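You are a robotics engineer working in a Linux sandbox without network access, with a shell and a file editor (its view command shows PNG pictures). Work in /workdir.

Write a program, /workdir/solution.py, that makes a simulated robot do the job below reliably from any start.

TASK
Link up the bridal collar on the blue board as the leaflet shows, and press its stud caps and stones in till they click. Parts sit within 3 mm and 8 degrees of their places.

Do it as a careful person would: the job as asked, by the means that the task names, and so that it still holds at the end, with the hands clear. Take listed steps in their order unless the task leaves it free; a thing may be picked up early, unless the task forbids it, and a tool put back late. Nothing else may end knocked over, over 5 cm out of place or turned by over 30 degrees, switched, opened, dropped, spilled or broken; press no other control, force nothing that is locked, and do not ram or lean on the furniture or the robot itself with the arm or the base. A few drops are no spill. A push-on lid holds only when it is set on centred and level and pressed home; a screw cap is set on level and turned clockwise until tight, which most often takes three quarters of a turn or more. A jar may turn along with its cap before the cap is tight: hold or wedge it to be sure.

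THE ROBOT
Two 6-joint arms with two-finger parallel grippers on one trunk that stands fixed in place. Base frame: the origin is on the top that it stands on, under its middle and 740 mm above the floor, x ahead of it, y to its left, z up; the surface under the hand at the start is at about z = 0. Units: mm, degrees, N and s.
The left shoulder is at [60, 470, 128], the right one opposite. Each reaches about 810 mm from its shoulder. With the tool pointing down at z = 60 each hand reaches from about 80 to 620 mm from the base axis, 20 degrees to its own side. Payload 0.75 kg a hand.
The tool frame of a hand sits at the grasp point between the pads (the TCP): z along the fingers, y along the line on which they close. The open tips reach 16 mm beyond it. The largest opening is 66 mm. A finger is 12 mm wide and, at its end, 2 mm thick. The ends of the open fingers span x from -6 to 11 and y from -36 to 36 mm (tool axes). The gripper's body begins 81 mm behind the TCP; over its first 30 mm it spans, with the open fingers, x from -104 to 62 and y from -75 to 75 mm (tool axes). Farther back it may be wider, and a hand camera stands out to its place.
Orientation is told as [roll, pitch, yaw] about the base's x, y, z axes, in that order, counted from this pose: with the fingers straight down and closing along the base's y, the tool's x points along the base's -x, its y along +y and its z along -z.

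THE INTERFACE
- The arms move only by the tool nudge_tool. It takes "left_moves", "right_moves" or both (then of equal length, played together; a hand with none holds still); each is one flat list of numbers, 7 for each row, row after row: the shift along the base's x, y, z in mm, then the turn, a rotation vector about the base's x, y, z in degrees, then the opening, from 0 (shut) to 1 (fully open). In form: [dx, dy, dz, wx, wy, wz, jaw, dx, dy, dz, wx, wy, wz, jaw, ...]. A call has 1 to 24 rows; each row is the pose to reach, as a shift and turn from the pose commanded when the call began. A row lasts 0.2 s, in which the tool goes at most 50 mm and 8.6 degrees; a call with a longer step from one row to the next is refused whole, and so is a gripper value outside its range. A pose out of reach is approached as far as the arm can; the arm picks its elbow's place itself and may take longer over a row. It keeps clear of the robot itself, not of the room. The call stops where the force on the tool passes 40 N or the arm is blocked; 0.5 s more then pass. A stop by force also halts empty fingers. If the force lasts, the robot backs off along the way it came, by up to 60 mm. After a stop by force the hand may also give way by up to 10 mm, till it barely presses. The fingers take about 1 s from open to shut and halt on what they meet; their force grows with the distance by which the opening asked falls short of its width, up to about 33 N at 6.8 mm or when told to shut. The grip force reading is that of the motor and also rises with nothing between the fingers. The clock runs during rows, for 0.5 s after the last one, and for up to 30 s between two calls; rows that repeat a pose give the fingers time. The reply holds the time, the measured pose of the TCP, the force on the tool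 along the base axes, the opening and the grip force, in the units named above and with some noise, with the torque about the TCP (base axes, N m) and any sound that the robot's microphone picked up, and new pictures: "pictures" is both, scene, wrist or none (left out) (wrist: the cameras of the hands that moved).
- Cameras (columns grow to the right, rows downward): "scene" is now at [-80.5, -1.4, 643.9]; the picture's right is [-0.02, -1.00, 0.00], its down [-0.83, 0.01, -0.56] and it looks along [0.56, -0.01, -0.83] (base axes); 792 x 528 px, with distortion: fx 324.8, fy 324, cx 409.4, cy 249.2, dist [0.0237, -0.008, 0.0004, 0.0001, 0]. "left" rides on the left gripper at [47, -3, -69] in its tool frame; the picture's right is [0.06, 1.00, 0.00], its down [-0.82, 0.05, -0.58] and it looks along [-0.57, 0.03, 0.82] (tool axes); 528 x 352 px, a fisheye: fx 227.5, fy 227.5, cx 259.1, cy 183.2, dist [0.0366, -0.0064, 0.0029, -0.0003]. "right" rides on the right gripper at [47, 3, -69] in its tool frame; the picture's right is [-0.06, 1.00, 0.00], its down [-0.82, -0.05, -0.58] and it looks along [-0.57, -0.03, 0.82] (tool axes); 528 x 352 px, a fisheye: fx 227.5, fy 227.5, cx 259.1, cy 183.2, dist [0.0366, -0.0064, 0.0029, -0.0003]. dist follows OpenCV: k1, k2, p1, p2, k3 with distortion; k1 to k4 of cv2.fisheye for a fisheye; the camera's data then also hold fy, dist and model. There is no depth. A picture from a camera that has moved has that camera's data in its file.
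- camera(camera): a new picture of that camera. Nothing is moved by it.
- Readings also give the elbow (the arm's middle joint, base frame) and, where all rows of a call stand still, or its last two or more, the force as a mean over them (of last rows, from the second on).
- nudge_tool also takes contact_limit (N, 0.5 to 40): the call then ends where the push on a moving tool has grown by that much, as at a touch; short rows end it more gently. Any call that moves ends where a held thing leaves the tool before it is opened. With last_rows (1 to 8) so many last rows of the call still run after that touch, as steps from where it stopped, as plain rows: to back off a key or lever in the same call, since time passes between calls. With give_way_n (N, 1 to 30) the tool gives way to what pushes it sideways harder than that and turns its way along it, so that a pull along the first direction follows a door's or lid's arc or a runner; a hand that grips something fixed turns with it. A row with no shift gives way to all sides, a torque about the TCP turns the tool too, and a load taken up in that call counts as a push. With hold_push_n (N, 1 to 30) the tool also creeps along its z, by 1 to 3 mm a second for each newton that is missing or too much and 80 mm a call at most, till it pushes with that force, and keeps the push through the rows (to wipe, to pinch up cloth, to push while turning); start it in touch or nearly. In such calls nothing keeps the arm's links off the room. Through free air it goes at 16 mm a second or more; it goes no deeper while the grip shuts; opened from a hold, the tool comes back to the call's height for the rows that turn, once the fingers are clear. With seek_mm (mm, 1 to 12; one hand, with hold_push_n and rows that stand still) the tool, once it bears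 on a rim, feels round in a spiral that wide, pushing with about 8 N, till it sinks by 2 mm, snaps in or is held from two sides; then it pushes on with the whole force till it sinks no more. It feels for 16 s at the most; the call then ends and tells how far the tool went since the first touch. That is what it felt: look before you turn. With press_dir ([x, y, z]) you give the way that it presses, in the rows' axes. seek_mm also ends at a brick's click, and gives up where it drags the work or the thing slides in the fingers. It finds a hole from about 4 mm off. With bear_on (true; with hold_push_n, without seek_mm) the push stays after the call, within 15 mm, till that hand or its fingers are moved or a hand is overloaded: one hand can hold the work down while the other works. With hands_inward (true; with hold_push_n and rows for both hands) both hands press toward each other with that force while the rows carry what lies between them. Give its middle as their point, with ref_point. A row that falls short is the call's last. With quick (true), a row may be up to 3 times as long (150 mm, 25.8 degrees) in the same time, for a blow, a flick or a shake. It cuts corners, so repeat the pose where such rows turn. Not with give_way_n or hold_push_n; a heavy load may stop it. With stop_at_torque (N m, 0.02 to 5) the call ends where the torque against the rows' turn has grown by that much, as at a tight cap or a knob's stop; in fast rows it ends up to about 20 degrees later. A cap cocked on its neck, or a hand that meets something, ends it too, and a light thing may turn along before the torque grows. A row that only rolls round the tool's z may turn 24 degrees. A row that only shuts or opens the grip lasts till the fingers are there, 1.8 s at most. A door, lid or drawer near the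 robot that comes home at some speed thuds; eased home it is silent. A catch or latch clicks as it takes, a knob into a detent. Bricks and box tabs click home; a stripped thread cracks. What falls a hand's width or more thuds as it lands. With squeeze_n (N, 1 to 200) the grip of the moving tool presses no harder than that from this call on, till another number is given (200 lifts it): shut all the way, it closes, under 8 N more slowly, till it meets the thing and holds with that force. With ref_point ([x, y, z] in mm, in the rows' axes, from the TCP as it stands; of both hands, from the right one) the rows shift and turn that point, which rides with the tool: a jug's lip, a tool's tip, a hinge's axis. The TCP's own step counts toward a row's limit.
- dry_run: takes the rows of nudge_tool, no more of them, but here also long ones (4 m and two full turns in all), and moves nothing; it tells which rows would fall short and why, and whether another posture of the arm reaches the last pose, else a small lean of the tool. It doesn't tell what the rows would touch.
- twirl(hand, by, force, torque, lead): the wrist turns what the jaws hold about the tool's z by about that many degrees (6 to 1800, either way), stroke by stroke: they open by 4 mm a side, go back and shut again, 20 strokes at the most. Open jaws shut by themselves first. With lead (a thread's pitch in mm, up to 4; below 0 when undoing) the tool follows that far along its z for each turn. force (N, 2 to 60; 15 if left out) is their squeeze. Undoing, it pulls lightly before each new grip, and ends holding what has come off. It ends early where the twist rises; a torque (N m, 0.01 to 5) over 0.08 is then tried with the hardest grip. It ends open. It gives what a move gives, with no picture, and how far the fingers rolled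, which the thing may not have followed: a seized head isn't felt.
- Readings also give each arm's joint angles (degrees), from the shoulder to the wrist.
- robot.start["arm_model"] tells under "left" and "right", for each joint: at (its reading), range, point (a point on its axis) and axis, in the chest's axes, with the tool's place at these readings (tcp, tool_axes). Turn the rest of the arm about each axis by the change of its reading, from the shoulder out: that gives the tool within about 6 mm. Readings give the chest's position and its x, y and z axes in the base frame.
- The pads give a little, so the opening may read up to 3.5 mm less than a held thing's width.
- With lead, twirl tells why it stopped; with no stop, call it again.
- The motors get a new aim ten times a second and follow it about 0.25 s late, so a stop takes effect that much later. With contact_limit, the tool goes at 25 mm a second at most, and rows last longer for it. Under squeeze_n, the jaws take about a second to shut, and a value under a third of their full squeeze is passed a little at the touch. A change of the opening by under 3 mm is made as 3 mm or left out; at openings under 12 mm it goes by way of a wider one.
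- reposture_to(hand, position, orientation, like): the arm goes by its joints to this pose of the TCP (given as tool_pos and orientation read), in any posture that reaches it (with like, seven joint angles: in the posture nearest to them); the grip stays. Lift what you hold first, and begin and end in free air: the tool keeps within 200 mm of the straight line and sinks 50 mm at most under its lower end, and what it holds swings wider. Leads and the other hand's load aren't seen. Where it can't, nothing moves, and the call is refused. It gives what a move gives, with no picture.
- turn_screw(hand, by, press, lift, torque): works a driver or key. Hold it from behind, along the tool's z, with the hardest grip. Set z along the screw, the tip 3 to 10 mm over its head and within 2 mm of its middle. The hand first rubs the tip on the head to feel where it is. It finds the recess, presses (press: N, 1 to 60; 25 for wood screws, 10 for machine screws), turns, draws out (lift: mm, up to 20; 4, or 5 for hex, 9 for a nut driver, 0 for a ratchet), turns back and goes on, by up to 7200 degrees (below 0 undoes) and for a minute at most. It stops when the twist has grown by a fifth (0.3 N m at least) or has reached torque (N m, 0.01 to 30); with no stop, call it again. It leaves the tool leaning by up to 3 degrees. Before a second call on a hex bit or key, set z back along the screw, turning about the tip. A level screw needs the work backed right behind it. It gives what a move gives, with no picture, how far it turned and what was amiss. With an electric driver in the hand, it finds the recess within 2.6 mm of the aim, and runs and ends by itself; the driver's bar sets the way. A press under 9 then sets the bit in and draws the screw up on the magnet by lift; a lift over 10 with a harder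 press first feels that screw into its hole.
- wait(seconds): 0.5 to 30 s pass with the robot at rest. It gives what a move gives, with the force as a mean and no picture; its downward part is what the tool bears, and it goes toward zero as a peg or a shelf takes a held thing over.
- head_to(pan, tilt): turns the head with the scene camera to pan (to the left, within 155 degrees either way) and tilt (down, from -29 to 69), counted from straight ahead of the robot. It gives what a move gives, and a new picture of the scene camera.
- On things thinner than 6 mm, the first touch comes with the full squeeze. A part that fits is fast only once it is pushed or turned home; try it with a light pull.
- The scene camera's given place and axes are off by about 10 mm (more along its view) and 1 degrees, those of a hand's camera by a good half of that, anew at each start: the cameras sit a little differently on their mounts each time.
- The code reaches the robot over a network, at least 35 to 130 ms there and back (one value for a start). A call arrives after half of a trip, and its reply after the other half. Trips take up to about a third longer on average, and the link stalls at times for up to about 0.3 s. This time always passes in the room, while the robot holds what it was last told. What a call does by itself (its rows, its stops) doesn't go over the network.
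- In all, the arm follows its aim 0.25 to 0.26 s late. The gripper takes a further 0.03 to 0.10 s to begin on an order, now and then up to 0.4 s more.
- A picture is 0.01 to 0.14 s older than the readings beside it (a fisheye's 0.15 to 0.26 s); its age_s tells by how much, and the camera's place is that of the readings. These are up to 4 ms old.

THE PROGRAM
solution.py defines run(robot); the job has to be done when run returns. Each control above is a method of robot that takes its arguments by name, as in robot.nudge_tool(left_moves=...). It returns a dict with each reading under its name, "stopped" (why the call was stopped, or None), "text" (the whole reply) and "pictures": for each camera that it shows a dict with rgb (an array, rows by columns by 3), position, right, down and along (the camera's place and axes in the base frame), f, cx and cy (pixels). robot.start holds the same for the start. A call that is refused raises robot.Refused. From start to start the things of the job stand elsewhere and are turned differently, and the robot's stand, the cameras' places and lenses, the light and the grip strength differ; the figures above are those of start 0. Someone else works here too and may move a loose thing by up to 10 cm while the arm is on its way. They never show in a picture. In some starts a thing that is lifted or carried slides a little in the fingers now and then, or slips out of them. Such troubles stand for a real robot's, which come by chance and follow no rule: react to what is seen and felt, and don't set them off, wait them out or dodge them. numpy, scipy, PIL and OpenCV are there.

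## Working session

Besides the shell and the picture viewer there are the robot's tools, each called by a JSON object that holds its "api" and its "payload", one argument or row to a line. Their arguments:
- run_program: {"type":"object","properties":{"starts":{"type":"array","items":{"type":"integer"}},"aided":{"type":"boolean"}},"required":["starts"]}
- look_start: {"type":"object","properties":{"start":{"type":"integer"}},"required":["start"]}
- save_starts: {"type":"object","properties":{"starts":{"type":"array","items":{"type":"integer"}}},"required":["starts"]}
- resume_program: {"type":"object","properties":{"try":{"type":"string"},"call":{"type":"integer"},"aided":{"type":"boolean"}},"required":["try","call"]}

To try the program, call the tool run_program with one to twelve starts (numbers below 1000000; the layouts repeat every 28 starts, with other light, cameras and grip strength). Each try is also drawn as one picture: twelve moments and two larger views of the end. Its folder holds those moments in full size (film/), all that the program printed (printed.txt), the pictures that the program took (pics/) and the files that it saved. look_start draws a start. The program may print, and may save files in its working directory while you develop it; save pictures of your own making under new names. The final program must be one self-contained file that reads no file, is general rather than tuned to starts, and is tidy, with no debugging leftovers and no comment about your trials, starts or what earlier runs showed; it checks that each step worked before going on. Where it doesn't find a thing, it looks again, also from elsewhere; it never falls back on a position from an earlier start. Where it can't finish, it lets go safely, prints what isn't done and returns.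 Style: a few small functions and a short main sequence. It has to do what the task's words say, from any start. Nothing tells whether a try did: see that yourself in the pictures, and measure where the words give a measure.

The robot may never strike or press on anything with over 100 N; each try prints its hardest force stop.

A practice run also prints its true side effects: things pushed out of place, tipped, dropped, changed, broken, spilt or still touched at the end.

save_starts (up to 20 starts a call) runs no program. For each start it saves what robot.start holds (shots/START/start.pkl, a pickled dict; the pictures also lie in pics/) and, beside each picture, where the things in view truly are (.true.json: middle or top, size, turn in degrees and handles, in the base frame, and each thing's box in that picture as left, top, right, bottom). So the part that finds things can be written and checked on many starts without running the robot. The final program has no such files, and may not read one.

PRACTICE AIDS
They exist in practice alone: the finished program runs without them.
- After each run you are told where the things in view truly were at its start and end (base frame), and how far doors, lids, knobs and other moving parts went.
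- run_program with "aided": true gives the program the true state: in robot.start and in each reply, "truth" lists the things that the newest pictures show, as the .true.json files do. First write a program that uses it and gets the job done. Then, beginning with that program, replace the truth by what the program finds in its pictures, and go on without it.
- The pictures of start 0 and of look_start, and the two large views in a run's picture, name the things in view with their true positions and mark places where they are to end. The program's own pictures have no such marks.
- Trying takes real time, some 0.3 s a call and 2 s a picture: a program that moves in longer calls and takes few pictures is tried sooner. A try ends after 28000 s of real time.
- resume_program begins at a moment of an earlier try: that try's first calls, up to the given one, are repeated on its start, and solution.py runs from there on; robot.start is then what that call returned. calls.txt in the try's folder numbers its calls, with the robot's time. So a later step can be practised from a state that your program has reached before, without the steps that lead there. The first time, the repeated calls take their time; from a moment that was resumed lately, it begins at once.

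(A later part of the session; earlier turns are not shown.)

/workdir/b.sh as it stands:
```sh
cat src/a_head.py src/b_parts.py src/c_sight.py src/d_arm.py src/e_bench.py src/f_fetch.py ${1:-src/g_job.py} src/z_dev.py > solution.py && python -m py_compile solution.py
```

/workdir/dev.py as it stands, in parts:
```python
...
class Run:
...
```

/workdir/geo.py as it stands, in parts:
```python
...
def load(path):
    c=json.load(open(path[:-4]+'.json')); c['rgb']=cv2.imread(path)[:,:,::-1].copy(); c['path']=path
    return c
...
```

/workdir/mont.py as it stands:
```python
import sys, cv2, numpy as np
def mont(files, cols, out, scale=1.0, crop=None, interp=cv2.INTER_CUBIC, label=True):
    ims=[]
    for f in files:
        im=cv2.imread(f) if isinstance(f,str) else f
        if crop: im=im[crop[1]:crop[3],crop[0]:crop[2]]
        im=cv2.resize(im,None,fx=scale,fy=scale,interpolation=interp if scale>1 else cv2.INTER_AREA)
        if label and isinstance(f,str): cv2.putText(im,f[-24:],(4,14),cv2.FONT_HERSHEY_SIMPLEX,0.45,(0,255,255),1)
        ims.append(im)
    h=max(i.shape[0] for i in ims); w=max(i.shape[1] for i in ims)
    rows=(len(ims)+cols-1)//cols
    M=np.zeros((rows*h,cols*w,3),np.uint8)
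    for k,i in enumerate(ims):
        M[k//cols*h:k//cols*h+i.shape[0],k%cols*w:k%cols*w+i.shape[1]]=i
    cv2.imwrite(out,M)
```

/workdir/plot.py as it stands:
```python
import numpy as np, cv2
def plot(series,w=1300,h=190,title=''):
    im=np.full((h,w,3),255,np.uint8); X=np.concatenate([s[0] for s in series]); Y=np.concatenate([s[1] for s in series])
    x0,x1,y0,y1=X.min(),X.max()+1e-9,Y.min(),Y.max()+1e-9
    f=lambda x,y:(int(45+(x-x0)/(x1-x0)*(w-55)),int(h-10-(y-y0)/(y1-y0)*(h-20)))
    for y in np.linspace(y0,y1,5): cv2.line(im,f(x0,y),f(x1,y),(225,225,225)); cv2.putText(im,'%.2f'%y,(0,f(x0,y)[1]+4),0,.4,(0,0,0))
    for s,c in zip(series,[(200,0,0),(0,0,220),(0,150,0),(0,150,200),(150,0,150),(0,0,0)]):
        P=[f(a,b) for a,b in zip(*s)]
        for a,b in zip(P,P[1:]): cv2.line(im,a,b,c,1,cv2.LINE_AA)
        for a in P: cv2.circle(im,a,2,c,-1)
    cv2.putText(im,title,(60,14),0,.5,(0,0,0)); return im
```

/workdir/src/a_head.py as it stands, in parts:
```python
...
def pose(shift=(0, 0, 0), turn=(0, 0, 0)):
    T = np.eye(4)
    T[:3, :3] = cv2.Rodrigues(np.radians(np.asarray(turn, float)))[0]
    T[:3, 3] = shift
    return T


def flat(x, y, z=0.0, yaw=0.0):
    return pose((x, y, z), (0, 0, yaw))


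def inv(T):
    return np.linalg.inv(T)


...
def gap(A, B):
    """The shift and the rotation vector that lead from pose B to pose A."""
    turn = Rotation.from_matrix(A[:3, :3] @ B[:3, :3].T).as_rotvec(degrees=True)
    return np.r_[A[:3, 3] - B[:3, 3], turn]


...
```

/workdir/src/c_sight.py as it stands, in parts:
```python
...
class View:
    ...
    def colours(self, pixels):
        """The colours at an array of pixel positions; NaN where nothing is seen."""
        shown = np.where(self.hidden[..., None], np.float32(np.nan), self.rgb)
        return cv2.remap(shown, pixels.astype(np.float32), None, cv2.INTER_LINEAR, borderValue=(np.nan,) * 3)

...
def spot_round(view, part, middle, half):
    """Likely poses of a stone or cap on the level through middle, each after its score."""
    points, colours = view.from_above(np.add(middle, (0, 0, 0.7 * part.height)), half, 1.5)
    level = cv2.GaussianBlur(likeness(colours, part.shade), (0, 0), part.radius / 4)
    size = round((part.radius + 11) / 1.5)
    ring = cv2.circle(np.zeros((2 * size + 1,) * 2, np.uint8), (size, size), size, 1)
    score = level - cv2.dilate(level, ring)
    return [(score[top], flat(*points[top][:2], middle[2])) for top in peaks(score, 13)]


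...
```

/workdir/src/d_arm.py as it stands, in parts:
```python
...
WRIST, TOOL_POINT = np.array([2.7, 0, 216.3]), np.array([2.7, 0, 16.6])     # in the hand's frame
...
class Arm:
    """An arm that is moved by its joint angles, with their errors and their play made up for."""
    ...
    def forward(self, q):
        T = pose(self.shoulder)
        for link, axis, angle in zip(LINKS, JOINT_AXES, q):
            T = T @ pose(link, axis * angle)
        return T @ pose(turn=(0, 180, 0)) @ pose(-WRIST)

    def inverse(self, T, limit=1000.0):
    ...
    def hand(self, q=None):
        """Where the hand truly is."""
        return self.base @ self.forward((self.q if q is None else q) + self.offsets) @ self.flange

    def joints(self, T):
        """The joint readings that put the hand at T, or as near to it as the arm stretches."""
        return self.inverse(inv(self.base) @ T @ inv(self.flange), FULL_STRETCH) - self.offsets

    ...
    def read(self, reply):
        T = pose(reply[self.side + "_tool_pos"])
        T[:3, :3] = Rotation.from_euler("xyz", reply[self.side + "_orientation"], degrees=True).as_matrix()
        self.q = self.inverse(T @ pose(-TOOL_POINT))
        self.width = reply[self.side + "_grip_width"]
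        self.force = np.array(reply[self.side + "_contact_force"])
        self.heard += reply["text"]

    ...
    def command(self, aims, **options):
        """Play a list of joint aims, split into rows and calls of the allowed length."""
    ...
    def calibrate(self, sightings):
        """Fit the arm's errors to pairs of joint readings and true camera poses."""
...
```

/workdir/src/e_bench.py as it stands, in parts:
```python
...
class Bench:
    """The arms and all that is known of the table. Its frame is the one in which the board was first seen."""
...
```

View /workdir/runs/019_start2/film.png

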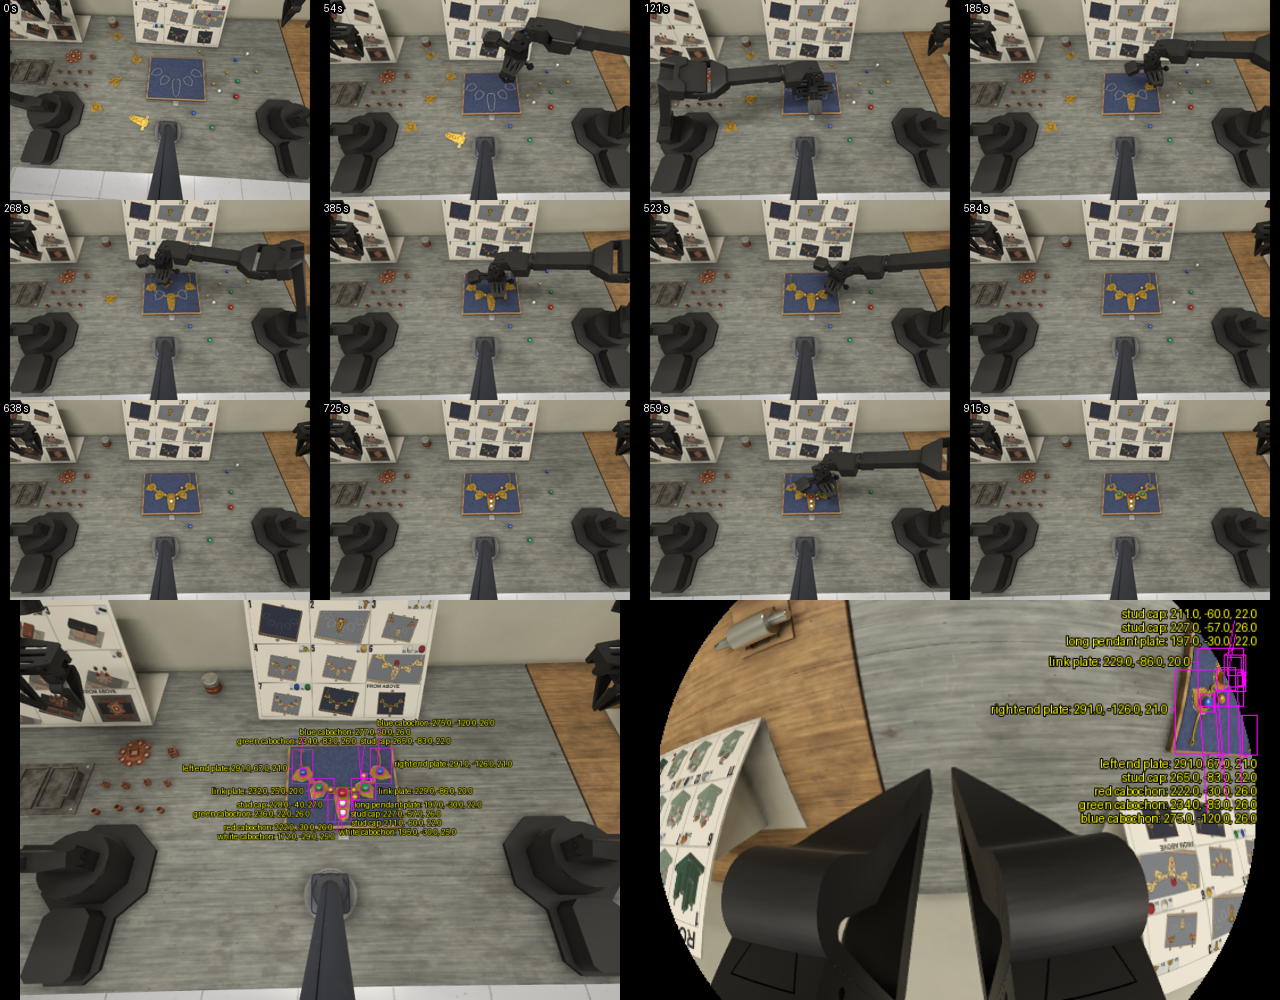

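```bash
cd /workdir && grep -h "REPLY\|TROUBLE" runs/01[3-9]*/notes.txt runs/01[3-9]*/printed.txt 2>/dev/null | sort -u | cut -c1-260 | head -60; for d in 017_start1 018_start1 019_start1; do echo == $d; cat runs/$d/notes.txt runs/$d/printed.txt 2>/dev/null | grep "in hand" | awk '{print}' | cut -c1-130 | grep -v "cap\|stone" | head -40; done
```

```text
[106] TROUBLE it does not go down into its place
[229] TROUBLE the stud cap is no longer there
[240] TROUBLE the stud cap is no longer there
[250] TROUBLE the stud cap is no longer there
[261] TROUBLE the stud cap has shifted in the fingers
[263] TROUBLE the stud cap is no longer there
[273] TROUBLE the stud cap is no longer there
[287] TROUBLE the stud cap is no longer there
[306] TROUBLE it does not go down into its place
[319] TROUBLE the stud cap has shifted in the fingers
[321] TROUBLE the stud cap is no longer there
[325] TROUBLE the stud cap has shifted in the fingers
[331] TROUBLE no way to grip the stud cap
[337] TROUBLE the stud cap has shifted in the fingers
[338] TROUBLE the stud cap has shifted in the fingers
[341] REPLY t=503.7 ['heard: thud']
[351] TROUBLE the stud cap is no longer there
[359] TROUBLE the stud cap has shifted in the fingers
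[365] TROUBLE the stud cap is no longer there
[376] TROUBLE it does not go down into its place
[382] TROUBLE the stud cap was not found
[388] TROUBLE the stud cap was not found
[392] TROUBLE the stud cap was not found
[396] TROUBLE the stud cap was not found
[400] TROUBLE the stud cap is no longer there
[406] TROUBLE the stud cap was not found
[417] TROUBLE the stud cap was not found
[418] TROUBLE the stud cap is no longer there
[426] TROUBLE the stud cap was not found
[456] TROUBLE the white stone has shifted in the fingers
[462] TROUBLE no way to grip the white stone
[468] TROUBLE no way to grip the white stone
[474] TROUBLE no way to grip the white stone
[476] TROUBLE no way to grip the white stone
[480] TROUBLE no way to grip the white stone
[486] TROUBLE no way to grip the white stone
[492] TROUBLE the red stone was not found
[502] TROUBLE the red stone was not found
[511] TROUBLE the red stone was not found
[563] TROUBLE the blue stone is no longer there
[59] REPLY t=105.8 ['stopped in row 7 (left hand): the held thing left the tool; the commanded pose is now the measured one']
[59] TROUBLE the left arm was stopped: stopped in row 7 (left hand): the held thing left the tool; the commanded pose is now the measured one
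[649] TROUBLE the green stone was not found
[658] TROUBLE the green stone was not found
[667] TROUBLE the green stone was not found
== 017_start1
[53] in hand pendant plate [0.06 1.28 0.32 0.69 0.02 1.46] 0.91 15.1
== 018_start1
[55] in hand pendant plate [-0.07 -0.52  0.27  0.86  0.08 -1.07] 0.91 14.8
[57] in hand pendant plate [-0.04 -0.11  0.06  0.32  0.05 -0.11] 0.89 14.8
[61] in hand pendant plate [-0.01 -0.13 -0.    0.23  0.02 -0.11] 0.94 14.8
[81] in hand right end plate [ 0.11 -0.78  0.03  0.07 -0.04  1.55] 0.92 17.7
[83] in hand right end plate [-0.08 -0.   -0.05 -0.03 -0.08  0.05] 0.94 17.7
[87] in hand right end plate [-0.2  -0.04  0.34  0.09  0.31  0.01] 0.9 17.7
[104] in hand right end plate [ 0.1  -0.18  0.22 -0.09  0.04 -0.04] 0.91 17.9
[106] in hand right end plate [-0.03  0.02  0.02 -0.04 -0.16  0.04] 0.87 17.9
[110] in hand right end plate [-0.03  0.06  0.01 -0.07 -0.09 -0.01] 0.81 17.9
[129] in hand left end plate [-0.16  0.12 -0.11  0.09  0.05 -0.13] 0.95 17.7
[131] in hand left end plate [-0.08 -0.01  0.08 -0.19 -0.25 -0.03] 0.96 17.7
[135] in hand left end plate [-0.13  0.08  0.39 -0.38  0.26 -0.02] 0.93 17.7
[155] in hand link plate [ 0.08 -0.26  0.43 -0.26  0.32 -0.19] 0.86 20.8
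[157] in hand link plate [-0.06  0.04  0.08 -0.19  0.37  0.12] 0.91 20.8
[165] in hand link plate [-0.19 -0.08 -0.22  0.12  2.32 -0.9 ] 0.93 20.8
[173] in hand link plate [ 0.06  0.05  0.12 -0.17  0.23  0.13] 0.92 20.8
[195] in hand link plate [-0.63 -1.61 -0.16  0.24 -0.26  2.57] 0.95 20.8
[197] in hand link plate [-0.15 -0.14  0.24 -0.18  0.22 -0.16] 0.95 20.8
[204] in hand link plate [ 0.01  0.14 -0.04  0.42 -0.53  0.33] 0.98 20.8
[215] in hand link plate [-0.04 -0.06  0.35 -0.4   0.24 -0.27] 0.95 20.8
== 019_start1
[56] in hand pendant plate [-0.17  0.36  0.29  1.01 -0.09 -0.12] 0.91 14.8
[58] in hand pendant plate [-0.06  0.11  0.09  0.73  0.1   0.1 ] 0.91 14.8
[74] in hand pendant plate [ 0.23  0.07  0.39  0.27 -0.02 -0.14] 0.95 15.1
[76] in hand pendant plate [-0.06 -0.08  0.16  0.21  0.07 -0.09] 0.91 15.1
[81] in hand pendant plate [-0.06 -0.01  0.17  0.18  0.21 -0.03] 0.92 15.1
[119] in hand pendant plate [-0.02 -0.17  0.69 -2.45 -0.22 -0.71] 0.98 15.1
[121] in hand pendant plate [-0.07 -0.08  0.09 -0.6   0.2  -0.08] 1.0 15.1
[123] in hand pendant plate [-0.05  0.05  0.06 -0.04 -0.15  0.03] 1.0 15.1
[147] in hand right end plate [ 0.21 -0.67 -0.22 -0.25 -0.03  1.86] 0.94 17.7
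[149] in hand right end plate [-0.11  0.01 -0.03 -0.15 -0.1   0.01] 0.95 17.7
[153] in hand right end plate [-0.19 -0.05  0.4   0.15  0.29  0.06] 0.93 17.7
[169] in hand right end plate [ 0.86 -0.65  0.28  0.13  0.04 -1.21] 0.87 17.7
[171] in hand right end plate [-0.    0.03 -0.08 -0.16 -0.14 -0.02] 0.84 17.7
[173] in hand right end plate [-0.01  0.03  0.04 -0.15 -0.24 -0.01] 0.79 17.7
[191] in hand left end plate [ 0.94 -0.88 -0.24 -0.01  0.02  0.43] 0.95 17.7
[193] in hand left end plate [-0.11  0.01  0.13 -0.18 -0.21 -0.03] 0.92 17.7
[195] in hand left end plate [-0.01  0.02  0.09 -0.2  -0.01  0.02] 0.93 17.7
[218] in hand link plate [ 0.86 -2.47  0.79  0.19  0.89  0.19] 0.9 20.8
[220] in hand link plate [-0.04 -0.06  0.04 -0.37  0.23 -0.12] 0.9 20.8
[230] in hand link plate [-0.58 -0.08 -1.03  0.12  2.36 -4.4 ] 0.91 20.8
[233] in hand link plate [ 0.1   0.06 -0.06  0.01  0.09 -0.03] 0.89 20.8
[251] in hand link plate [-0.05 -0.03 -0.04 -0.01  0.06  1.43] 0.98 20.8
[253] in hand link plate [ 0.07  0.05 -0.29  0.38 -0.2  -0.01] 1.0 20.8
[258] in hand link plate [-0.17  0.09  0.29  0.06  0.11  0.47] 0.98 20.8
[261] in hand link plate [-0.    0.03  0.16 -0.04 -0.11 -0.09] 0.97 20.8
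```

```bash
cd /workdir && python -c "
import pickle,glob,numpy as np
for s in range(0,28,3):
    d=pickle.load(open(f'shots/{s}/start.pkl','rb'))
    print(s,d['left_tool_pos'],d['left_orientation'],d['right_tool_pos'],d['right_orientation'])
print(d['arm_model']['left'])
print(d['text'][:1500])
"; cat t_plan.py | head -40; cat t_scene.py | head -60
```

```text
0 [333.8, 118.6, 214.7] [0.6, 0.5, -0.1] [385.6, -237.3, 215.4] [-0.4, 0.5, 0.1]
3 [290.1, -4.0, 213.5] [0.8, 0.4, -0.1] [294.2, -338.4, 295.2] [-0.3, 0.4, -0.2]
6 [353.0, 31.3, 213.2] [0.8, 0.5, -0.1] [340.5, -328.0, 268.3] [-0.3, 0.5, 0.0]
9 [290.3, 8.9, 213.0] [0.8, 0.4, -0.1] [395.8, -327.3, 243.6] [-0.2, 0.6, 0.1]
12 [289.4, 21.2, 213.7] [0.7, 0.3, -0.1] [295.3, -296.6, 339.9] [-0.4, 0.4, 0.1]
15 [352.6, 34.6, 212.9] [0.8, 0.5, 0.0] [354.9, -309.8, 271.2] [-0.2, 0.5, 0.1]
18 [289.6, -3.2, 213.1] [0.8, 0.5, -0.1] [261.9, -326.2, 340.9] [-0.2, 0.4, 0.0]
21 [289.8, -1.4, 213.6] [0.6, 0.4, -0.1] [281.9, -349.5, 273.9] [-0.2, 0.1, 0.1]
24 [395.8, 469.5, 203.9] [0.1, 0.6, 0.1] [316.5, -479.4, 324.0] [-0.1, 0.3, -0.2]
27 [397.1, 470.5, 289.3] [-0.1, 0.6, 0.0] [303.6, -435.6, 294.1] [-0.1, 0.2, 0.1]
{'at': [-0.13, -2.76, 0.0, 81.53, 0.05, 101.91, -0.14], 'range': [[-175.0, 175.0], [-104.0, 70.0], [0.0, 0.0], [2.0, 178.0], [-175.0, 175.0], [-105.0, 126.0], [-175.0, 175.0]], 'point': [[60.0, 470.0, -48.0], [60.0, 470.0, 0.0], [60.0, 470.0, 0.0], [105.0, 470.1, 302.6], [301.2, 470.5, 341.5], [399.3, 470.8, 361.0], [398.0, 470.7, 256.3]], 'axis': [[0.0, 0.0, -1.0], [-0.0023, 1.0, 0.0], [0.0, 0.0, 0.0], [-0.0023, 1.0, 0.0], [-0.9808, -0.0022, -0.1948], [-0.0021, 1.0, -0.0009], [0.0118, 0.0009, 0.9999]], 'slides': [False, False, False, False, False, False, False], 'tcp': [397.0, 470.6, 161.3], 'tool_axes': [[-0.9999, -0.0004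, 0.011], [-0.0004, 1.0, -0.0009], [-0.011, -0.0009, -0.9999]]}
t: 0.0
left_tool_pos: [397.1, 470.5, 289.3]
left_orientation: [-0.1, 0.6, 0.0]
left_contact_force: [-0.1, -0.2, -0.7]
left_wrist_torque: [0.0, 0.01, 0.01]
left_grip_width: 66.1
left_finger_force: 0.0
left_joint angles: [-0.1, -2.8, 0.0, 81.5, 0.1, 101.9, -0.1]
left_elbow: [105.0, 469.9, 431.1]
right_tool_pos: [303.6, -435.6, 294.1]
right_orientation: [-0.1, 0.2, 0.1]
right_contact_force: [-0.2, 0.6, 0.2]
right_wrist_torque: [-0.02, 0.0, 0.0]
right_grip_width: 66.1
right_finger_force: 0.0
right_joint angles: [8.1, -19.9, 0.0, 97.7, -0.1, 102.5, 7.9]
right_elbow: [14.0, -476.0, 430.0]
chest position: [0.0, 0.0, 128.2]
chest axes: [[1.0, 0.0, 0.0], [0.0, 1.0, 0.0], [0.0, 0.0, 1.0]]
head pan, tilt: [-21.4, 59.4]
exec(open('dev.py').read()); exec(open('src/e_bench.py').read()); exec(open('/tmp/plan.py').read())
N={'long pendant plate':PENDANT,'left end plate':LEFT_END,'right end plate':RIGHT_END,'link plate':LINK,'stud cap':CAP,'red cabochon':RED,'white cabochon':WHITE,'green cabochon':GREEN,'blue cabochon':BLUE}
OFF={PENDANT:(0.5,32.5),LINK:(-.5,13),RIGHT_END:(-16,8),LEFT_END:(16,8)}
def fake(i):
    class R: start=pickle.load(open(f'shots/{i}/start.pkl','rb'))
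    b=Bench(R); c=geo.load(f'shots/{i}/pics/000_scene.png'); T=geo.campose(c)
    v=View(c,T); v=View(c,T,grey_of(v,-330)); B,sh=spot_board(v); b.board=flat(*B[:2,3],FELT_HEIGHT,yaw_of(B)); v.T=b.board@inv(B)@v.T; b.leaflets=spot_leaflets(v,b.board)
    tr=json.load(open(f'shots/{i}/pics/000_scene.true.json'))['things']
    return b,[(N[t['name']],flat(*t['centre'][:2],0,t['yaw'])@flat(*OFF.get(N[t['name']],(0,0)))) for t in tr if t['name'] in N]
if __name__=='__main__':
  for i in range(int(sys.argv[1]),int(sys.argv[2])):
    b,things=fake(i); print(i,'board',b.board[:2,3].round(),end=' ')
    for name,(p,P) in PLACES.items():
        print(name[:7],[int(a.stretch(raised(b.board@P@flat(*p.grip),15))) for a in b.arms],end=' ')
    print()
    for p,T in things:
        rs=[best_grasp(b,a,p,T) for a in b.arms]; k=int(rs[1][0]<rs[0][0]); c,g=rs[k]
        if c>7 or tilt_of(g)>1: print('    ',p.name,T[:2,3].round(),'LR'[k],round(c,1),'lean',round(tilt_of(g)),'other',round(rs[1-k][0]))
import geo, json, time, sys
for f in 'a_head b_parts c_sight'.split(): exec(open(f'src/{f}.py').read())
from mont import mont
np.set_printoptions(precision=2,suppress=True,linewidth=200)
N={'long pendant plate':PENDANT,'left end plate':LEFT_END,'right end plate':RIGHT_END,'link plate':LINK,'stud cap':CAP,'red cabochon':RED,'white cabochon':WHITE,'green cabochon':GREEN,'blue cabochon':BLUE}
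OFF={PENDANT:(0.5,32.5),LINK:(-.5,13),RIGHT_END:(-16,8),LEFT_END:(16,8)}
ims=[]
for i in range(int(sys.argv[1]),int(sys.argv[2])):
    c=geo.load(f'shots/{i}/pics/000_scene.png'); T=geo.campose(c)
    v=View(c,T,1); grey=np.nanmedian(v.from_above((300,-330,0),(150,120),4)[1],(0,1)); v=View(c,T,grey)
    B,sh=spot_board(v); tr=json.load(open(f'shots/{i}/pics/000_scene.true.json'))['things']
    out=[]; Bl=flat(*B[:2,3],FELT_HEIGHT,yaw_of(B)); v.T=Bl@inv(B)@v.T; e=gap(B,Bl); B=Bl; L=spot_leaflets(v,B); F=L[L[:,2]==0]; errs=[]
    for n,p in N.items():
        true=[flat(*t['centre'][:2],0,t['yaw'])@flat(*OFF.get(p,(0,0))) for t in tr if t['name']==n]
        C=(spot_plate if isinstance(p,Plate) else spot_round)(v,p,(290,0,0),(340,560))
        C=[(s,S) for s,S in C if not ((abs(F[:,1]-S[1,3])<5)&(F[:,0]<S[0,3])).any()]
        errs+=[min(np.linalg.norm(gap(S,t)[:2]) for s,S in C) for t in true]
        hit=[any(np.linalg.norm(gap(S,t)[:2])<48 and (isinstance(p,Round) or abs(gap(S,t)[5])<20) for t in true) for s,S in C]
        ok=all(hit[:len(true)])
        out.append(n[:2]+('' if ok else '!!')+' %.2f/%.2f'%(min([s for (s,S),h in zip(C,hit) if h]+[9]),max([s for (s,S),h in zip(C,hit) if not h]+[0])))
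    print(i,B[:2,3].round(),round(yaw_of(B),1),round(sh,2),e[2:5].round(1),int(np.median(errs)),int(max(errs)),' '.join(out))
    L=spot_leaflets(v,B); im=c['rgb'].copy()
    for u in v.pixels(L[L[:,2]%90==0]): cv2.circle(im,tuple(u.round().astype(int)),1,(255,0,0),-1)
    ims.append(im[:,:,::-1])
mont(ims[:12],3,'v/a.png',0.65)
```

```bash
cd /workdir && cat > /tmp/m1.py <<'EOF'

def run(robot):
    bench = Bench(robot)
    for arm in bench.arms:
        s = arm.side
        T = arm.forward(arm.q) @ pose(TOOL_POINT)
        print(s, 'start', T[:3, 3], arm.q)
        pos = [300.0, arm.shoulder[1], 210.0]
        r = robot.reposture_to(hand=s, position=pos, orientation=[0, 0, 0])
        print([l for l in r['text'].split('\n') if l.startswith(('t:', s + '_tool', s + '_ori', s + ' jo', s + '_jo')) or not l.startswith(('left', 'right', 'chest', 'head'))])
        arm.read(r)
        arm.aim = arm.inverse(pose(pos) @ pose(-TOOL_POINT))
        print('aim-q', arm.aim - arm.q)
        for P in (flat(300, arm.shoulder[1], 150), flat(300, arm.shoulder[1] * 0.3, 100), flat(300, arm.shoulder[1] * 0.3, 100, 100), flat(300, arm.shoulder[1] * 0.3, 100, -60)):
            q = arm.joints(P)
            out = []
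            for d in (1, -1):
                arm.command([q - 4 * d, q, q])
                out.append(arm.aim - arm.q)
            print('mid', (out[0] + out[1]) / 2, 'half', (out[0] - out[1]) / 2)
EOF
sh b.sh /tmp/m1.py
```

```text
(no output)
```

{"api": "run_program", "payload": {
  "starts": [3]
}}

```text
start 3: the program crashed; ended at 28 s after 13 calls; force stops 0; side effects: none; picture: runs/020_start3/film.png
truly, at the start (base frame, mm): long pendant plate middle [235.0, 167.0, 6.0], turned -165.0 degrees; left end plate middle [248.0, 283.0, 5.0], turned 9.0 degrees; right end plate middle [352.0, 177.0, 5.0], turned -86.0 degrees; link plate middle [-1.0, 135.0, 4.0], turned 163.0 degrees; link plate middle [94.0, 131.0, 4.0], turned -94.0 degrees; stud cap middle [408.0, -196.0, 6.0], turned -68.0 degrees; stud cap middle [122.0, -181.0, 6.0], turned -10.0 degrees; stud cap middle [288.0, -232.0, 6.0], turned 123.0 degrees; stud cap middle [405.0, -112.0, 6.0], turned -166.0 degrees; red cabochon middle [270.0, -421.0, 8.0], turned 126.0 degrees; white cabochon middle [164.0, -230.0, 7.0], turned -154.0 degrees; white cabochon middle [361.0, -226.0, 7.0], turned -146.0 degrees; green cabochon middle [196.0, -337.0, 8.0], turned -92.0 degrees; green cabochon middle [81.0, -222.0, 8.0], turned 115.0 degrees; blue cabochon middle [254.0, -229.0, 8.0], turned 101.0 degrees; blue cabochon middle [210.0, -228.0, 8.0], turned 124.0 degrees
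truly, at the end (base frame, mm): long pendant plate middle [235.0, 167.0, 6.0], turned -165.0 degrees; left end plate middle [248.0, 283.0, 5.0], turned 9.0 degrees; right end plate middle [352.0, 177.0, 5.0], turned -86.0 degrees; link plate middle [-1.0, 135.0, 4.0], turned 163.0 degrees; link plate middle [94.0, 131.0, 4.0], turned -94.0 degrees; stud cap middle [408.0, -196.0, 6.0], turned -68.0 degrees; stud cap middle [122.0, -181.0, 6.0], turned -10.0 degrees; stud cap middle [288.0, -232.0, 6.0], turned 123.0 degrees; stud cap middle [405.0, -112.0, 6.0], turned -166.0 degrees; red cabochon middle [270.0, -421.0, 8.0], turned 126.0 degrees; white cabochon middle [164.0, -230.0, 7.0], turned -154.0 degrees; white cabochon middle [361.0, -226.0, 7.0], turned -146.0 degrees; green cabochon middle [196.0, -337.0, 8.0], turned -92.0 degrees; green cabochon middle [81.0, -222.0, 8.0], turned 115.0 degrees; blue cabochon middle [254.0, -229.0, 8.0], turned 101.0 degrees; blue cabochon middle [210.0, -228.0, 8.0], turned 124.0 degrees
left start [290.1  -4.  213.5] [-64.1   43.98  24.38  -0.01 112.54 -64.  ]
['t: 2.5', 'left_tool_pos: [301.8, 469.7, 204.8]', 'left_orientation: [0.0, 1.4, 0.0]', 'left_joint angles: [0.1, -21.0, 0.0, 115.8, 0.0, 86.7, 0.0]']
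aim-q [ 0.07 -1.36  0.1   0.   -0.14  0.07]
mid [ 0.17 -0.42 -0.15 -0.01 -0.18  0.02] half [0.21 0.99 0.32 0.   0.04 0.26]
mid [-0.2  -1.15 -0.73  0.03  0.18 -0.33] half [ 0.19  1.3  -0.08 -0.03  0.49  0.32]
mid [ 0.07 -0.98 -0.14  0.19 -0.31  0.03] half [ 0.12  1.22  0.55  0.18 -0.08  0.05]
mid [-0.02 -1.06 -0.78 -0.14  0.19 -0.03] half [ 0.05  1.07 -0.01  0.14  0.58  0.06]
right start [ 294.2 -338.4  295.2] [ 29.38 -15.57  93.66  -0.06 102.41  29.56]
['t: 24.2', 'right_tool_pos: [300.9, -468.9, 205.7]', 'right_orientation: [0.1, 1.3, -0.2]', 'right_joint angles: [0.2, -21.3, 0.0, 115.8, 0.1, 86.8, 0.3]']
aim-q [-0.17 -1.11  0.07 -0.11 -0.26 -0.37]
mid [ 0.26 -0.89  0.33  0.12 -0.34  0.24] half [-0.42  0.61  0.2  -0.01  0.59 -0.41]
cpu 0.4
Traceback (most recent call last):
  File "solution.py", line 905, in run
    _run(_Rec(robot))
    ~~~~^^^^^^^^^^^^^
  File "solution.py", line 847, in run
    arm.command([q - 4 * d, q, q])
    ~~~~~~~~~~~^^^^^^^^^^^^^^^^^^^
  File "solution.py", line 456, in command
    reply = self.robot.nudge_tool(**{self.side + "_moves": np.ravel(rows).tolist()}, **options)
  File "solution.py", line 885, in call
    r = getattr(self._r, name)(**kw)
Refused: row 8 steps farther than a row can; nothing moved
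```

```bash
cd /workdir && cat > /tmp/a.py <<'EOF'
exec(open('dev.py').read())
R=Run('019_start2')
for n,kw,r in R.log:
    if n=='camera': print({k:v for k,v in r.items() if k not in('pictures',)}); break
for n,kw,r in R.log:
    if 'heard' in r['text']: print([k for k in r if 'left' not in k and 'right' not in k], r.get('heard')); break
import collections
c=collections.Counter()
for d in glob.glob('runs/*/log.pkl'):
    for n,kw,r in pickle.load(open(d,'rb')):
        for l in r['text'].split('\n'):
            if 'heard' in l or 'stopped' in l: c[n,l[:150]]+=1
for k,v in c.items(): print(v,k)
for f in R.fits:
    if f['shape']=='line': print(f['calls'],round(f['share'],2),gap(f['T'],f['start']))
EOF
python /tmp/a.py
```

```text
{'stopped': None, 'text': 'taken', 'taken': ''}
['stopped', 'text', 't', 'chest position', 'chest axes', 'head pan, tilt', 'heard', 'pictures'] snapTraceback (most recent call last):
  File "/tmp/a.py", line 10, in <module>
    for n,kw,r in pickle.load(open(d,'rb')):
        ^^^^^^
ValueError: too many values to unpack (expected 3)
```

```bash
cd /workdir && sed -i "s#runs/\*/log.pkl#runs/01[2-9]*/log.pkl#; s#for n,kw,r in pickle.load(open(d,'rb')):#for n,kw,r in [x for x in pickle.load(open(d,'rb')) if len(x)==3]:#" /tmp/a.py && python /tmp/a.py | tail -32
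```

```text
{'stopped': None, 'text': 'taken', 'taken': ''}
['stopped', 'text', 't', 'chest position', 'chest axes', 'head pan, tilt', 'heard', 'pictures'] snap
20 ('nudge_tool', 'heard: snap')
1 ('nudge_tool', 'stopped in row 7 (left hand): the held thing left the tool; the commanded pose is now the measured one')
1 ('nudge_tool', 'heard: thud')
1 ('nudge_tool', 'stopped in row 4 (left hand): the held thing left the tool; the commanded pose is now the measured one')
1 ('nudge_tool', 'heard: pop')
1 ('nudge_tool', 'stopped in row 3 (right hand): the force on the tool passed its limit at 43 N (the readings are from after the stop); the commanded pose is now the me')
[6] 1.0 [ 0.2  -0.11  0.14 -0.48  0.14 -0.09]
[9] 0.99 [ 0.46 -0.45  0.6  -0.16 -0.01  0.  ]
[11] 1.0 [-0.13  0.07 -0.04 -0.54 -0.   -0.03]
[14] 1.0 [-0.82 -0.33  0.39  0.21  0.07 -0.06]
[17] 0.99 [ 0.75 -0.09  0.45  0.01  0.2  -0.09]
[19] 1.0 [-0.13  0.2   0.02 -0.39 -0.23 -0.11]
[21] 1.0 [ 0.25 -0.1   0.99 -0.48  0.15 -0.07]
[23] 0.96 [ 0.23 -0.54  0.16  0.01 -0.25  0.04]
[27] 1.0 [ 0.45 -0.14 -0.03  0.63 -0.08  0.1 ]
[30] 0.96 [ 0.75  0.4   0.77  0.23 -0.05  0.03]
[32] 0.99 [ 0.2  -0.38 -0.49  0.66  0.25  0.05]
[34] 1.0 [ 0.57 -0.11  0.52 -0.    0.23  0.05]
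[37] 0.99 [-0.54 -0.01  0.47  0.13  0.03  0.01]
[39] 1.0 [ 0.05 -0.5  -0.19  0.48 -0.34  0.08]
[41] 0.98 [ 0.56  0.02  0.69  0.5   0.05 -0.01]
[43] 0.95 [ 0.87  0.48  0.06 -0.01 -0.08 -0.05]
```

```bash
cd /workdir && cat > /tmp/a.py <<'EOF'
exec(open('dev.py').read())
for n in ('019_start2','019_start1','018_start1','016_start23'):
  R=Run(n)
  B0=[f for f in R.fits if f['by']=='tie_to_board'][0]['start']
  for side in ('left','right'):
    class Rb: start=dict(R.log[0][2],pictures={side:R.log[0][2]['pictures'][side]})
    A=Arm(Rb,side); S=[]
    fs=[f for f in R.fits if f['shape']=='dark' and R.log[f['calls'][0]][1]['camera']==side]
    if not fs: continue
    f=fs[0]; A.mount=inv(f['T'])@f['poses'][0]
    for f in R.fits:
        if f['shape']=='line' and f['by']=='tie_to_board' and R.log[f['calls'][0]][1]['camera']==side:
            A.read(R.log[f['calls'][0]-1][2]); S.append((A.q,B0@inv(f['T'])@f['poses'][0]))
    w=A.calibrate(S); print(n,side,round(w,1),A.offsets,gap(A.flange,np.eye(4)))
    if w>2.5:
      for q,T in S: print('   ',q.round(0),gap(A.hand(q)@A.mount,T))
EOF
python /tmp/a.py
```

```text
019_start2 left 1.0 [ 0.   -0.27  0.08  0.07  0.18  0.  ] [-0.63 -0.12  1.19 -0.16 -0.13  3.11]
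019_start2 right 6.2 [ 0.   -0.07 -0.67  1.3   2.19  0.  ] [-0.76  0.32  0.92  0.4  -0.08 -0.24]
    [66.  6. 93.  0. 70.  0.] [-1.06  0.37 -0.3  -0.01 -0.11  0.04]
    [ 71. -22. 134.  -5.  37.   8.] [ 0.59 -0.17 -0.24 -0.05 -0.07 -0.05]
    [53. 18. 89. 17. 72. 12.] [ 0.46  0.49  0.56  0.13  0.05 -0.02]
    [70. 28. 76. -2. 75. 85.] [-0.41 -0.56 -0.17  0.3  -0.16 -0.03]
    [ 66.  28.  79.  -1.  73. -79.] [ 0.23 -0.1   0.31 -0.14 -0.04 -0.03]
    [68. 24. 84. -2. 69.  2.] [-0.09 -0.37 -0.37  0.1   0.06 -0.02]
    [69. -8. 99. -2. 72.  4.] [-1.78  1.34 -0.03 -0.15 -0.14 -0.01]
    [ 70.  -7. 138. -19.   9.  21.] [ 2.47 -0.65  0.29 -0.09 -0.19 -0.21]
019_start1 left 2.1 [ 0.   -0.23 -0.24 -2.27  0.31  0.  ] [-0.48  0.21  1.4  -0.23 -0.21 -1.78]
019_start1 right 3.2 [ 0.   -0.2   0.16  0.46 -0.64  0.  ] [-0.48  0.06  1.32  0.19 -0.09 -0.33]
    [67.  3. 96. -0. 69.  1.] [-0.49  0.03 -0.51 -0.04 -0.15 -0.01]
    [ 67. -21. 132.  -1.  39.   1.] [ 0.79 -0.13  0.26 -0.05  0.09  0.03]
    [52. 19. 88. 18. 75. 11.] [ 0.29  0.23  0.04 -0.02  0.11  0.07]
    [69. 29. 75. -2. 77. 84.] [-0.18 -0.41  0.37  0.13 -0.06  0.02]
    [ 64.  29.  77.   0.  77. -82.] [ 0.19 -0.13  0.2  -0.05  0.11 -0.06]
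    [67. 25. 83. -1. 72.  1.] [ 0.14 -0.41 -0.08  0.14  0.04 -0.02]
    [67. -8. 98. -1. 75.  0.] [-1.26  0.95 -0.26 -0.18 -0.3  -0.02]
    [ 68.  -6. 137.  -5.  10.   5.] [ 0.25  0.03 -0.03  0.04  0.01 -0.05]
018_start1 left 0.8 [ 0.   -0.16 -0.27 -2.27  0.31  0.  ] [-0.46  0.24  1.52 -0.23 -0.23 -1.78]
018_start1 right 2.3 [ 0.   -0.11  0.04  0.47 -0.59  0.  ] [-0.68  0.22  1.02  0.2  -0.11 -0.41]Traceback (most recent call last):
  File "/tmp/a.py", line 4, in <module>
    B0=[f for f in R.fits if f['by']=='tie_to_board'][0]['start']
       ~~~~~~~~~~~~~~~~~~~~~~~~~~~~~~~~~~~~~~~~~~~~~~^^^
IndexError: list index out of range
```

```bash
cd /workdir && python - <<'EOF'
import re
s=open('src/c_sight.py').read()
s=s.replace("""    score = level - cv2.dilate(level, ring)
""","""    score = level - np.maximum(cv2.dilate(level, ring), np.median(level[np.isfinite(colours[..., 0])]))
""")
open('src/c_sight.py','w').write(s)
s=open('t_scene.py').read()
s=s.replace("(340,560)","(340,680)")
open('t_scene.py','w').write(s)
EOF
python t_scene.py 0 28 2>&1 | cut -c1-220
```

```text
0 [258. -40.] -90.3 1.0 [-13.   -0.4  -0.7] 12 15 lo 0.97/0.57 le 0.81/0.58 ri 0.83/0.56 li 0.84/0.74 st 0.56/0.00 re 0.75/0.04 wh 0.92/0.39 gr 0.29/0.02 bl 0.64/0.00
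1 [253. -32.] -89.4 1.0 [-6.4 -0.3 -0.5] 3 7 lo 0.97/0.57 le 0.85/0.57 ri 0.79/0.56 li 0.85/0.77 st 0.52/0.00 re 0.75/0.00 wh 0.90/0.33 gr 0.29/0.00 bl 0.66/0.00
2 [258. -24.] -88.9 1.0 [-6.4 -0.4 -1.2] 11 15 lo 0.94/0.57 le 0.81/0.57 ri 0.79/0.56 li 0.87/0.73 st 0.55/0.00 re 0.71/0.09 wh 0.83/0.35 gr 0.30/0.01 bl 0.64/0.10
3 [246. -31.] -89.9 1.0 [10.6 -0.  -0. ] 5 6 lo 0.99/0.57 le 0.85/0.57 ri 0.93/0.56 li 0.98/0.79 st 0.52/0.00 re 0.74/0.10 wh 0.84/0.49 gr 0.29/0.01 bl 0.62/0.06
4 [258. -24.] -90.2 1.0 [-2.9  0.7 -0.8] 7 12 lo 0.99/0.57 le 0.85/0.56 ri 0.81/0.56 li 0.85/0.79 st 0.36/0.00 re 0.71/0.05 wh 0.79/0.34 gr 0.26/0.01 bl 0.63/0.00
5 [260.   8.] -90.5 1.0 [12.3 -0.9 -1.3] 14 18 lo 1.00/0.57 le 0.78/0.54 ri 0.77/0.56 li 0.85/0.84 st 0.58/0.00 re 0.63/0.02 wh 0.38/0.34 gr 0.30/0.01 bl 0.72/0.07
6 [312. -46.] -89.7 1.0 [-4.9 -1.2 -0.8] 20 22 lo 0.99/0.57 le 0.66/0.56 ri 0.84/0.55 li 0.86/0.75 st 0.53/0.00 re 0.60/0.04 wh 0.84/0.20 gr 0.27/0.01 bl 0.68/0.00
7 [303. -34.] -89.8 1.0 [-8.2  0.2 -0.3] 5 25 lo 0.99/0.57 le!! 9.00/0.58 ri 0.88/0.58 li 0.89/0.74 st 0.48/0.22 re 0.69/0.04 wh!! 0.54/0.54 gr 0.25/0.01 bl 0.53/0.08
8 [291. -91.] -90.4 1.0 [-37.1  -0.4   0.8] 16 19 lo 1.00/0.57 le 0.89/0.57 ri 0.77/0.57 li 0.89/0.80 st 0.60/0.00 re 0.71/0.04 wh 0.86/0.28 gr 0.31/0.01 bl 0.61/0.08
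9 [256. -17.] -90.0 1.0 [ 4.5 -0.4 -1. ] 14 16 lo 0.98/0.57 le 0.87/0.58 ri 0.79/0.58 li 0.99/0.78 st 0.55/0.00 re 0.56/0.06 wh 0.84/0.38 gr 0.31/0.00 bl 0.63/0.00
10 [204. -62.] -89.8 1.0 [ 7.1  0.7 -0.6] 17 21 lo 1.00/0.57 le 0.78/0.56 ri 0.81/0.56 li 0.90/0.77 st 0.46/0.00 re 0.61/0.10 wh 0.79/0.43 gr 0.26/0.06 bl 0.66/0.00
11 [325. -67.] -89.8 1.0 [-11.2   0.9  -1.4] 27 28 lo 0.99/0.57 le 0.80/0.57 ri 0.85/0.57 li 0.86/0.76 st 0.46/0.00 re 0.68/0.05 wh 0.93/0.24 gr 0.22/0.01 bl 0.57/0.00
12 [296. -80.] -89.7 1.0 [-6.1  0.  -0.2] 5 7 lo 0.98/0.57 le 0.81/0.54 ri 0.76/0.56 li 0.86/0.74 st 0.52/0.00 re 0.72/0.04 wh 0.81/0.55 gr 0.30/0.01 bl 0.58/0.08
13 [262. -25.] -90.1 1.0 [-18.5   0.2  -0.2] 11 14 lo 1.00/0.57 le 0.82/0.57 ri 0.81/0.56 li 0.84/0.74 st 0.49/0.00 re 0.72/0.08 wh 0.78/0.35 gr 0.28/0.02 bl 0.63/0.00
14 [263.  14.] -90.6 1.0 [-5.2  0.3 -0.5] 13 19 lo 0.99/0.57 le 0.79/0.58 ri 0.81/0.58 li 0.86/0.78 st 0.54/0.00 re 0.72/0.07 wh 0.83/0.40 gr 0.28/0.01 bl 0.67/0.00
15 [256. -31.] -89.7 1.0 [-6.  -0.2 -0.3] 5 8 lo 0.97/0.57 le 0.78/0.57 ri 0.83/0.57 li 0.88/0.76 st 0.43/0.20 re 0.67/0.09 wh 0.65/0.39 gr 0.26/0.05 bl 0.56/0.00
16 [298. -85.] -90.4 1.0 [13.  -0.3 -0.7] 7 11 lo 0.98/0.56 le 0.79/0.56 ri 0.90/0.56 li 0.92/0.74 st 0.47/0.18 re 0.65/0.05 wh 0.69/0.23 gr 0.29/0.01 bl 0.59/0.07
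17 [300. -28.] -90.3 1.0 [-32.5   0.3   0.2] 3 4 lo 0.97/0.57 le 0.82/0.59 ri 0.78/0.57 li 0.89/0.76 st 0.42/0.00 re 0.70/0.04 wh 0.76/0.30 gr 0.25/0.00 bl 0.57/0.08
18 [ 309. -101.] -90.9 1.0 [10.3 -0.5 -0.8] 22 28 lo 1.00/0.57 le 0.77/0.57 ri 0.79/0.56 li 0.97/0.80 st 0.61/0.00 re 0.62/0.02 wh 0.84/0.20 gr 0.29/0.02 bl 0.61/0.07
19 [259. -38.] -90.8 1.0 [-13.2   0.2  -0.4] 12 15 lo 0.98/0.57 le 0.81/0.57 ri 0.78/0.58 li 0.90/0.79 st 0.42/0.00 re 0.73/0.05 wh 0.74/0.37 gr 0.29/0.01 bl 0.60/0.11
20 [249.   9.] -90.9 1.0 [-2.  -0.2 -0.5] 11 16 lo 0.99/0.57 le 0.91/0.56 ri 0.89/0.58 li 0.99/0.77 st 0.63/0.00 re 0.77/0.10 wh 0.88/0.32 gr 0.30/0.00 bl 0.61/0.00
21 [283. -73.] -89.9 1.0 [4.9 0.8 0.5] 20 22 lo 0.99/0.56 le 0.77/0.55 ri 0.80/0.54 li 0.89/0.77 st 0.36/0.00 re 0.66/0.04 wh 0.61/0.20 gr 0.24/0.01 bl 0.60/0.00
22 [294. -75.] -90.4 1.0 [26.7  0.2 -0.6] 9 11 lo 1.00/0.57 le 0.83/0.55 ri 0.82/0.56 li 0.87/0.73 st 0.48/0.00 re 0.66/0.04 wh 0.81/0.28 gr 0.25/0.01 bl 0.66/0.00
23 [262. -38.] -90.2 1.0 [-2.7  0.  -0.8] 13 16 lo 0.99/0.57 le 0.81/0.58 ri 0.94/0.58 li 0.88/0.74 st 0.49/0.00 re 0.64/0.09 wh 0.66/0.28 gr 0.21/0.00 bl 0.58/0.00
24 [ 272. -127.] -89.2 1.0 [-14.4   0.4  -0.9] 21 29 lo 1.00/0.57 le 0.84/0.58 ri 0.77/0.58 li 0.88/0.75 st 0.44/0.00 re 0.61/0.08 wh 0.75/0.28 gr 0.29/0.01 bl 0.61/0.00
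25 [257.   6.] -90.8 1.0 [-12.4  -0.5  -0.4] 15 19 lo 0.97/0.57 le!! 0.44/0.58 ri 0.77/0.57 li 0.90/0.73 st 0.56/0.00 re 0.73/0.07 wh 0.96/0.43 gr 0.29/0.00 bl 0.63/0.00
26 [ 288. -174.] -89.9 1.0 [-6.8  0.8  0. ] 14 15 lo 1.00/0.57 le 0.85/0.58 ri 0.95/0.57 li 0.95/0.83 st 0.52/0.00 re 0.74/0.06 wh 1.01/0.35 gr 0.30/0.01 bl 0.58/0.00
27 [ 302. -194.] -90.1 1.0 [ 5.5 -0.4 -0.7] 14 323 lo 1.00/0.57 le 0.85/0.60 ri 0.94/0.58 li 0.98/0.80 st 0.52/0.00 re 0.94/0.07 wh 0.91/0.26 gr 0.29/0.01 bl!! 0.58/0.06
```

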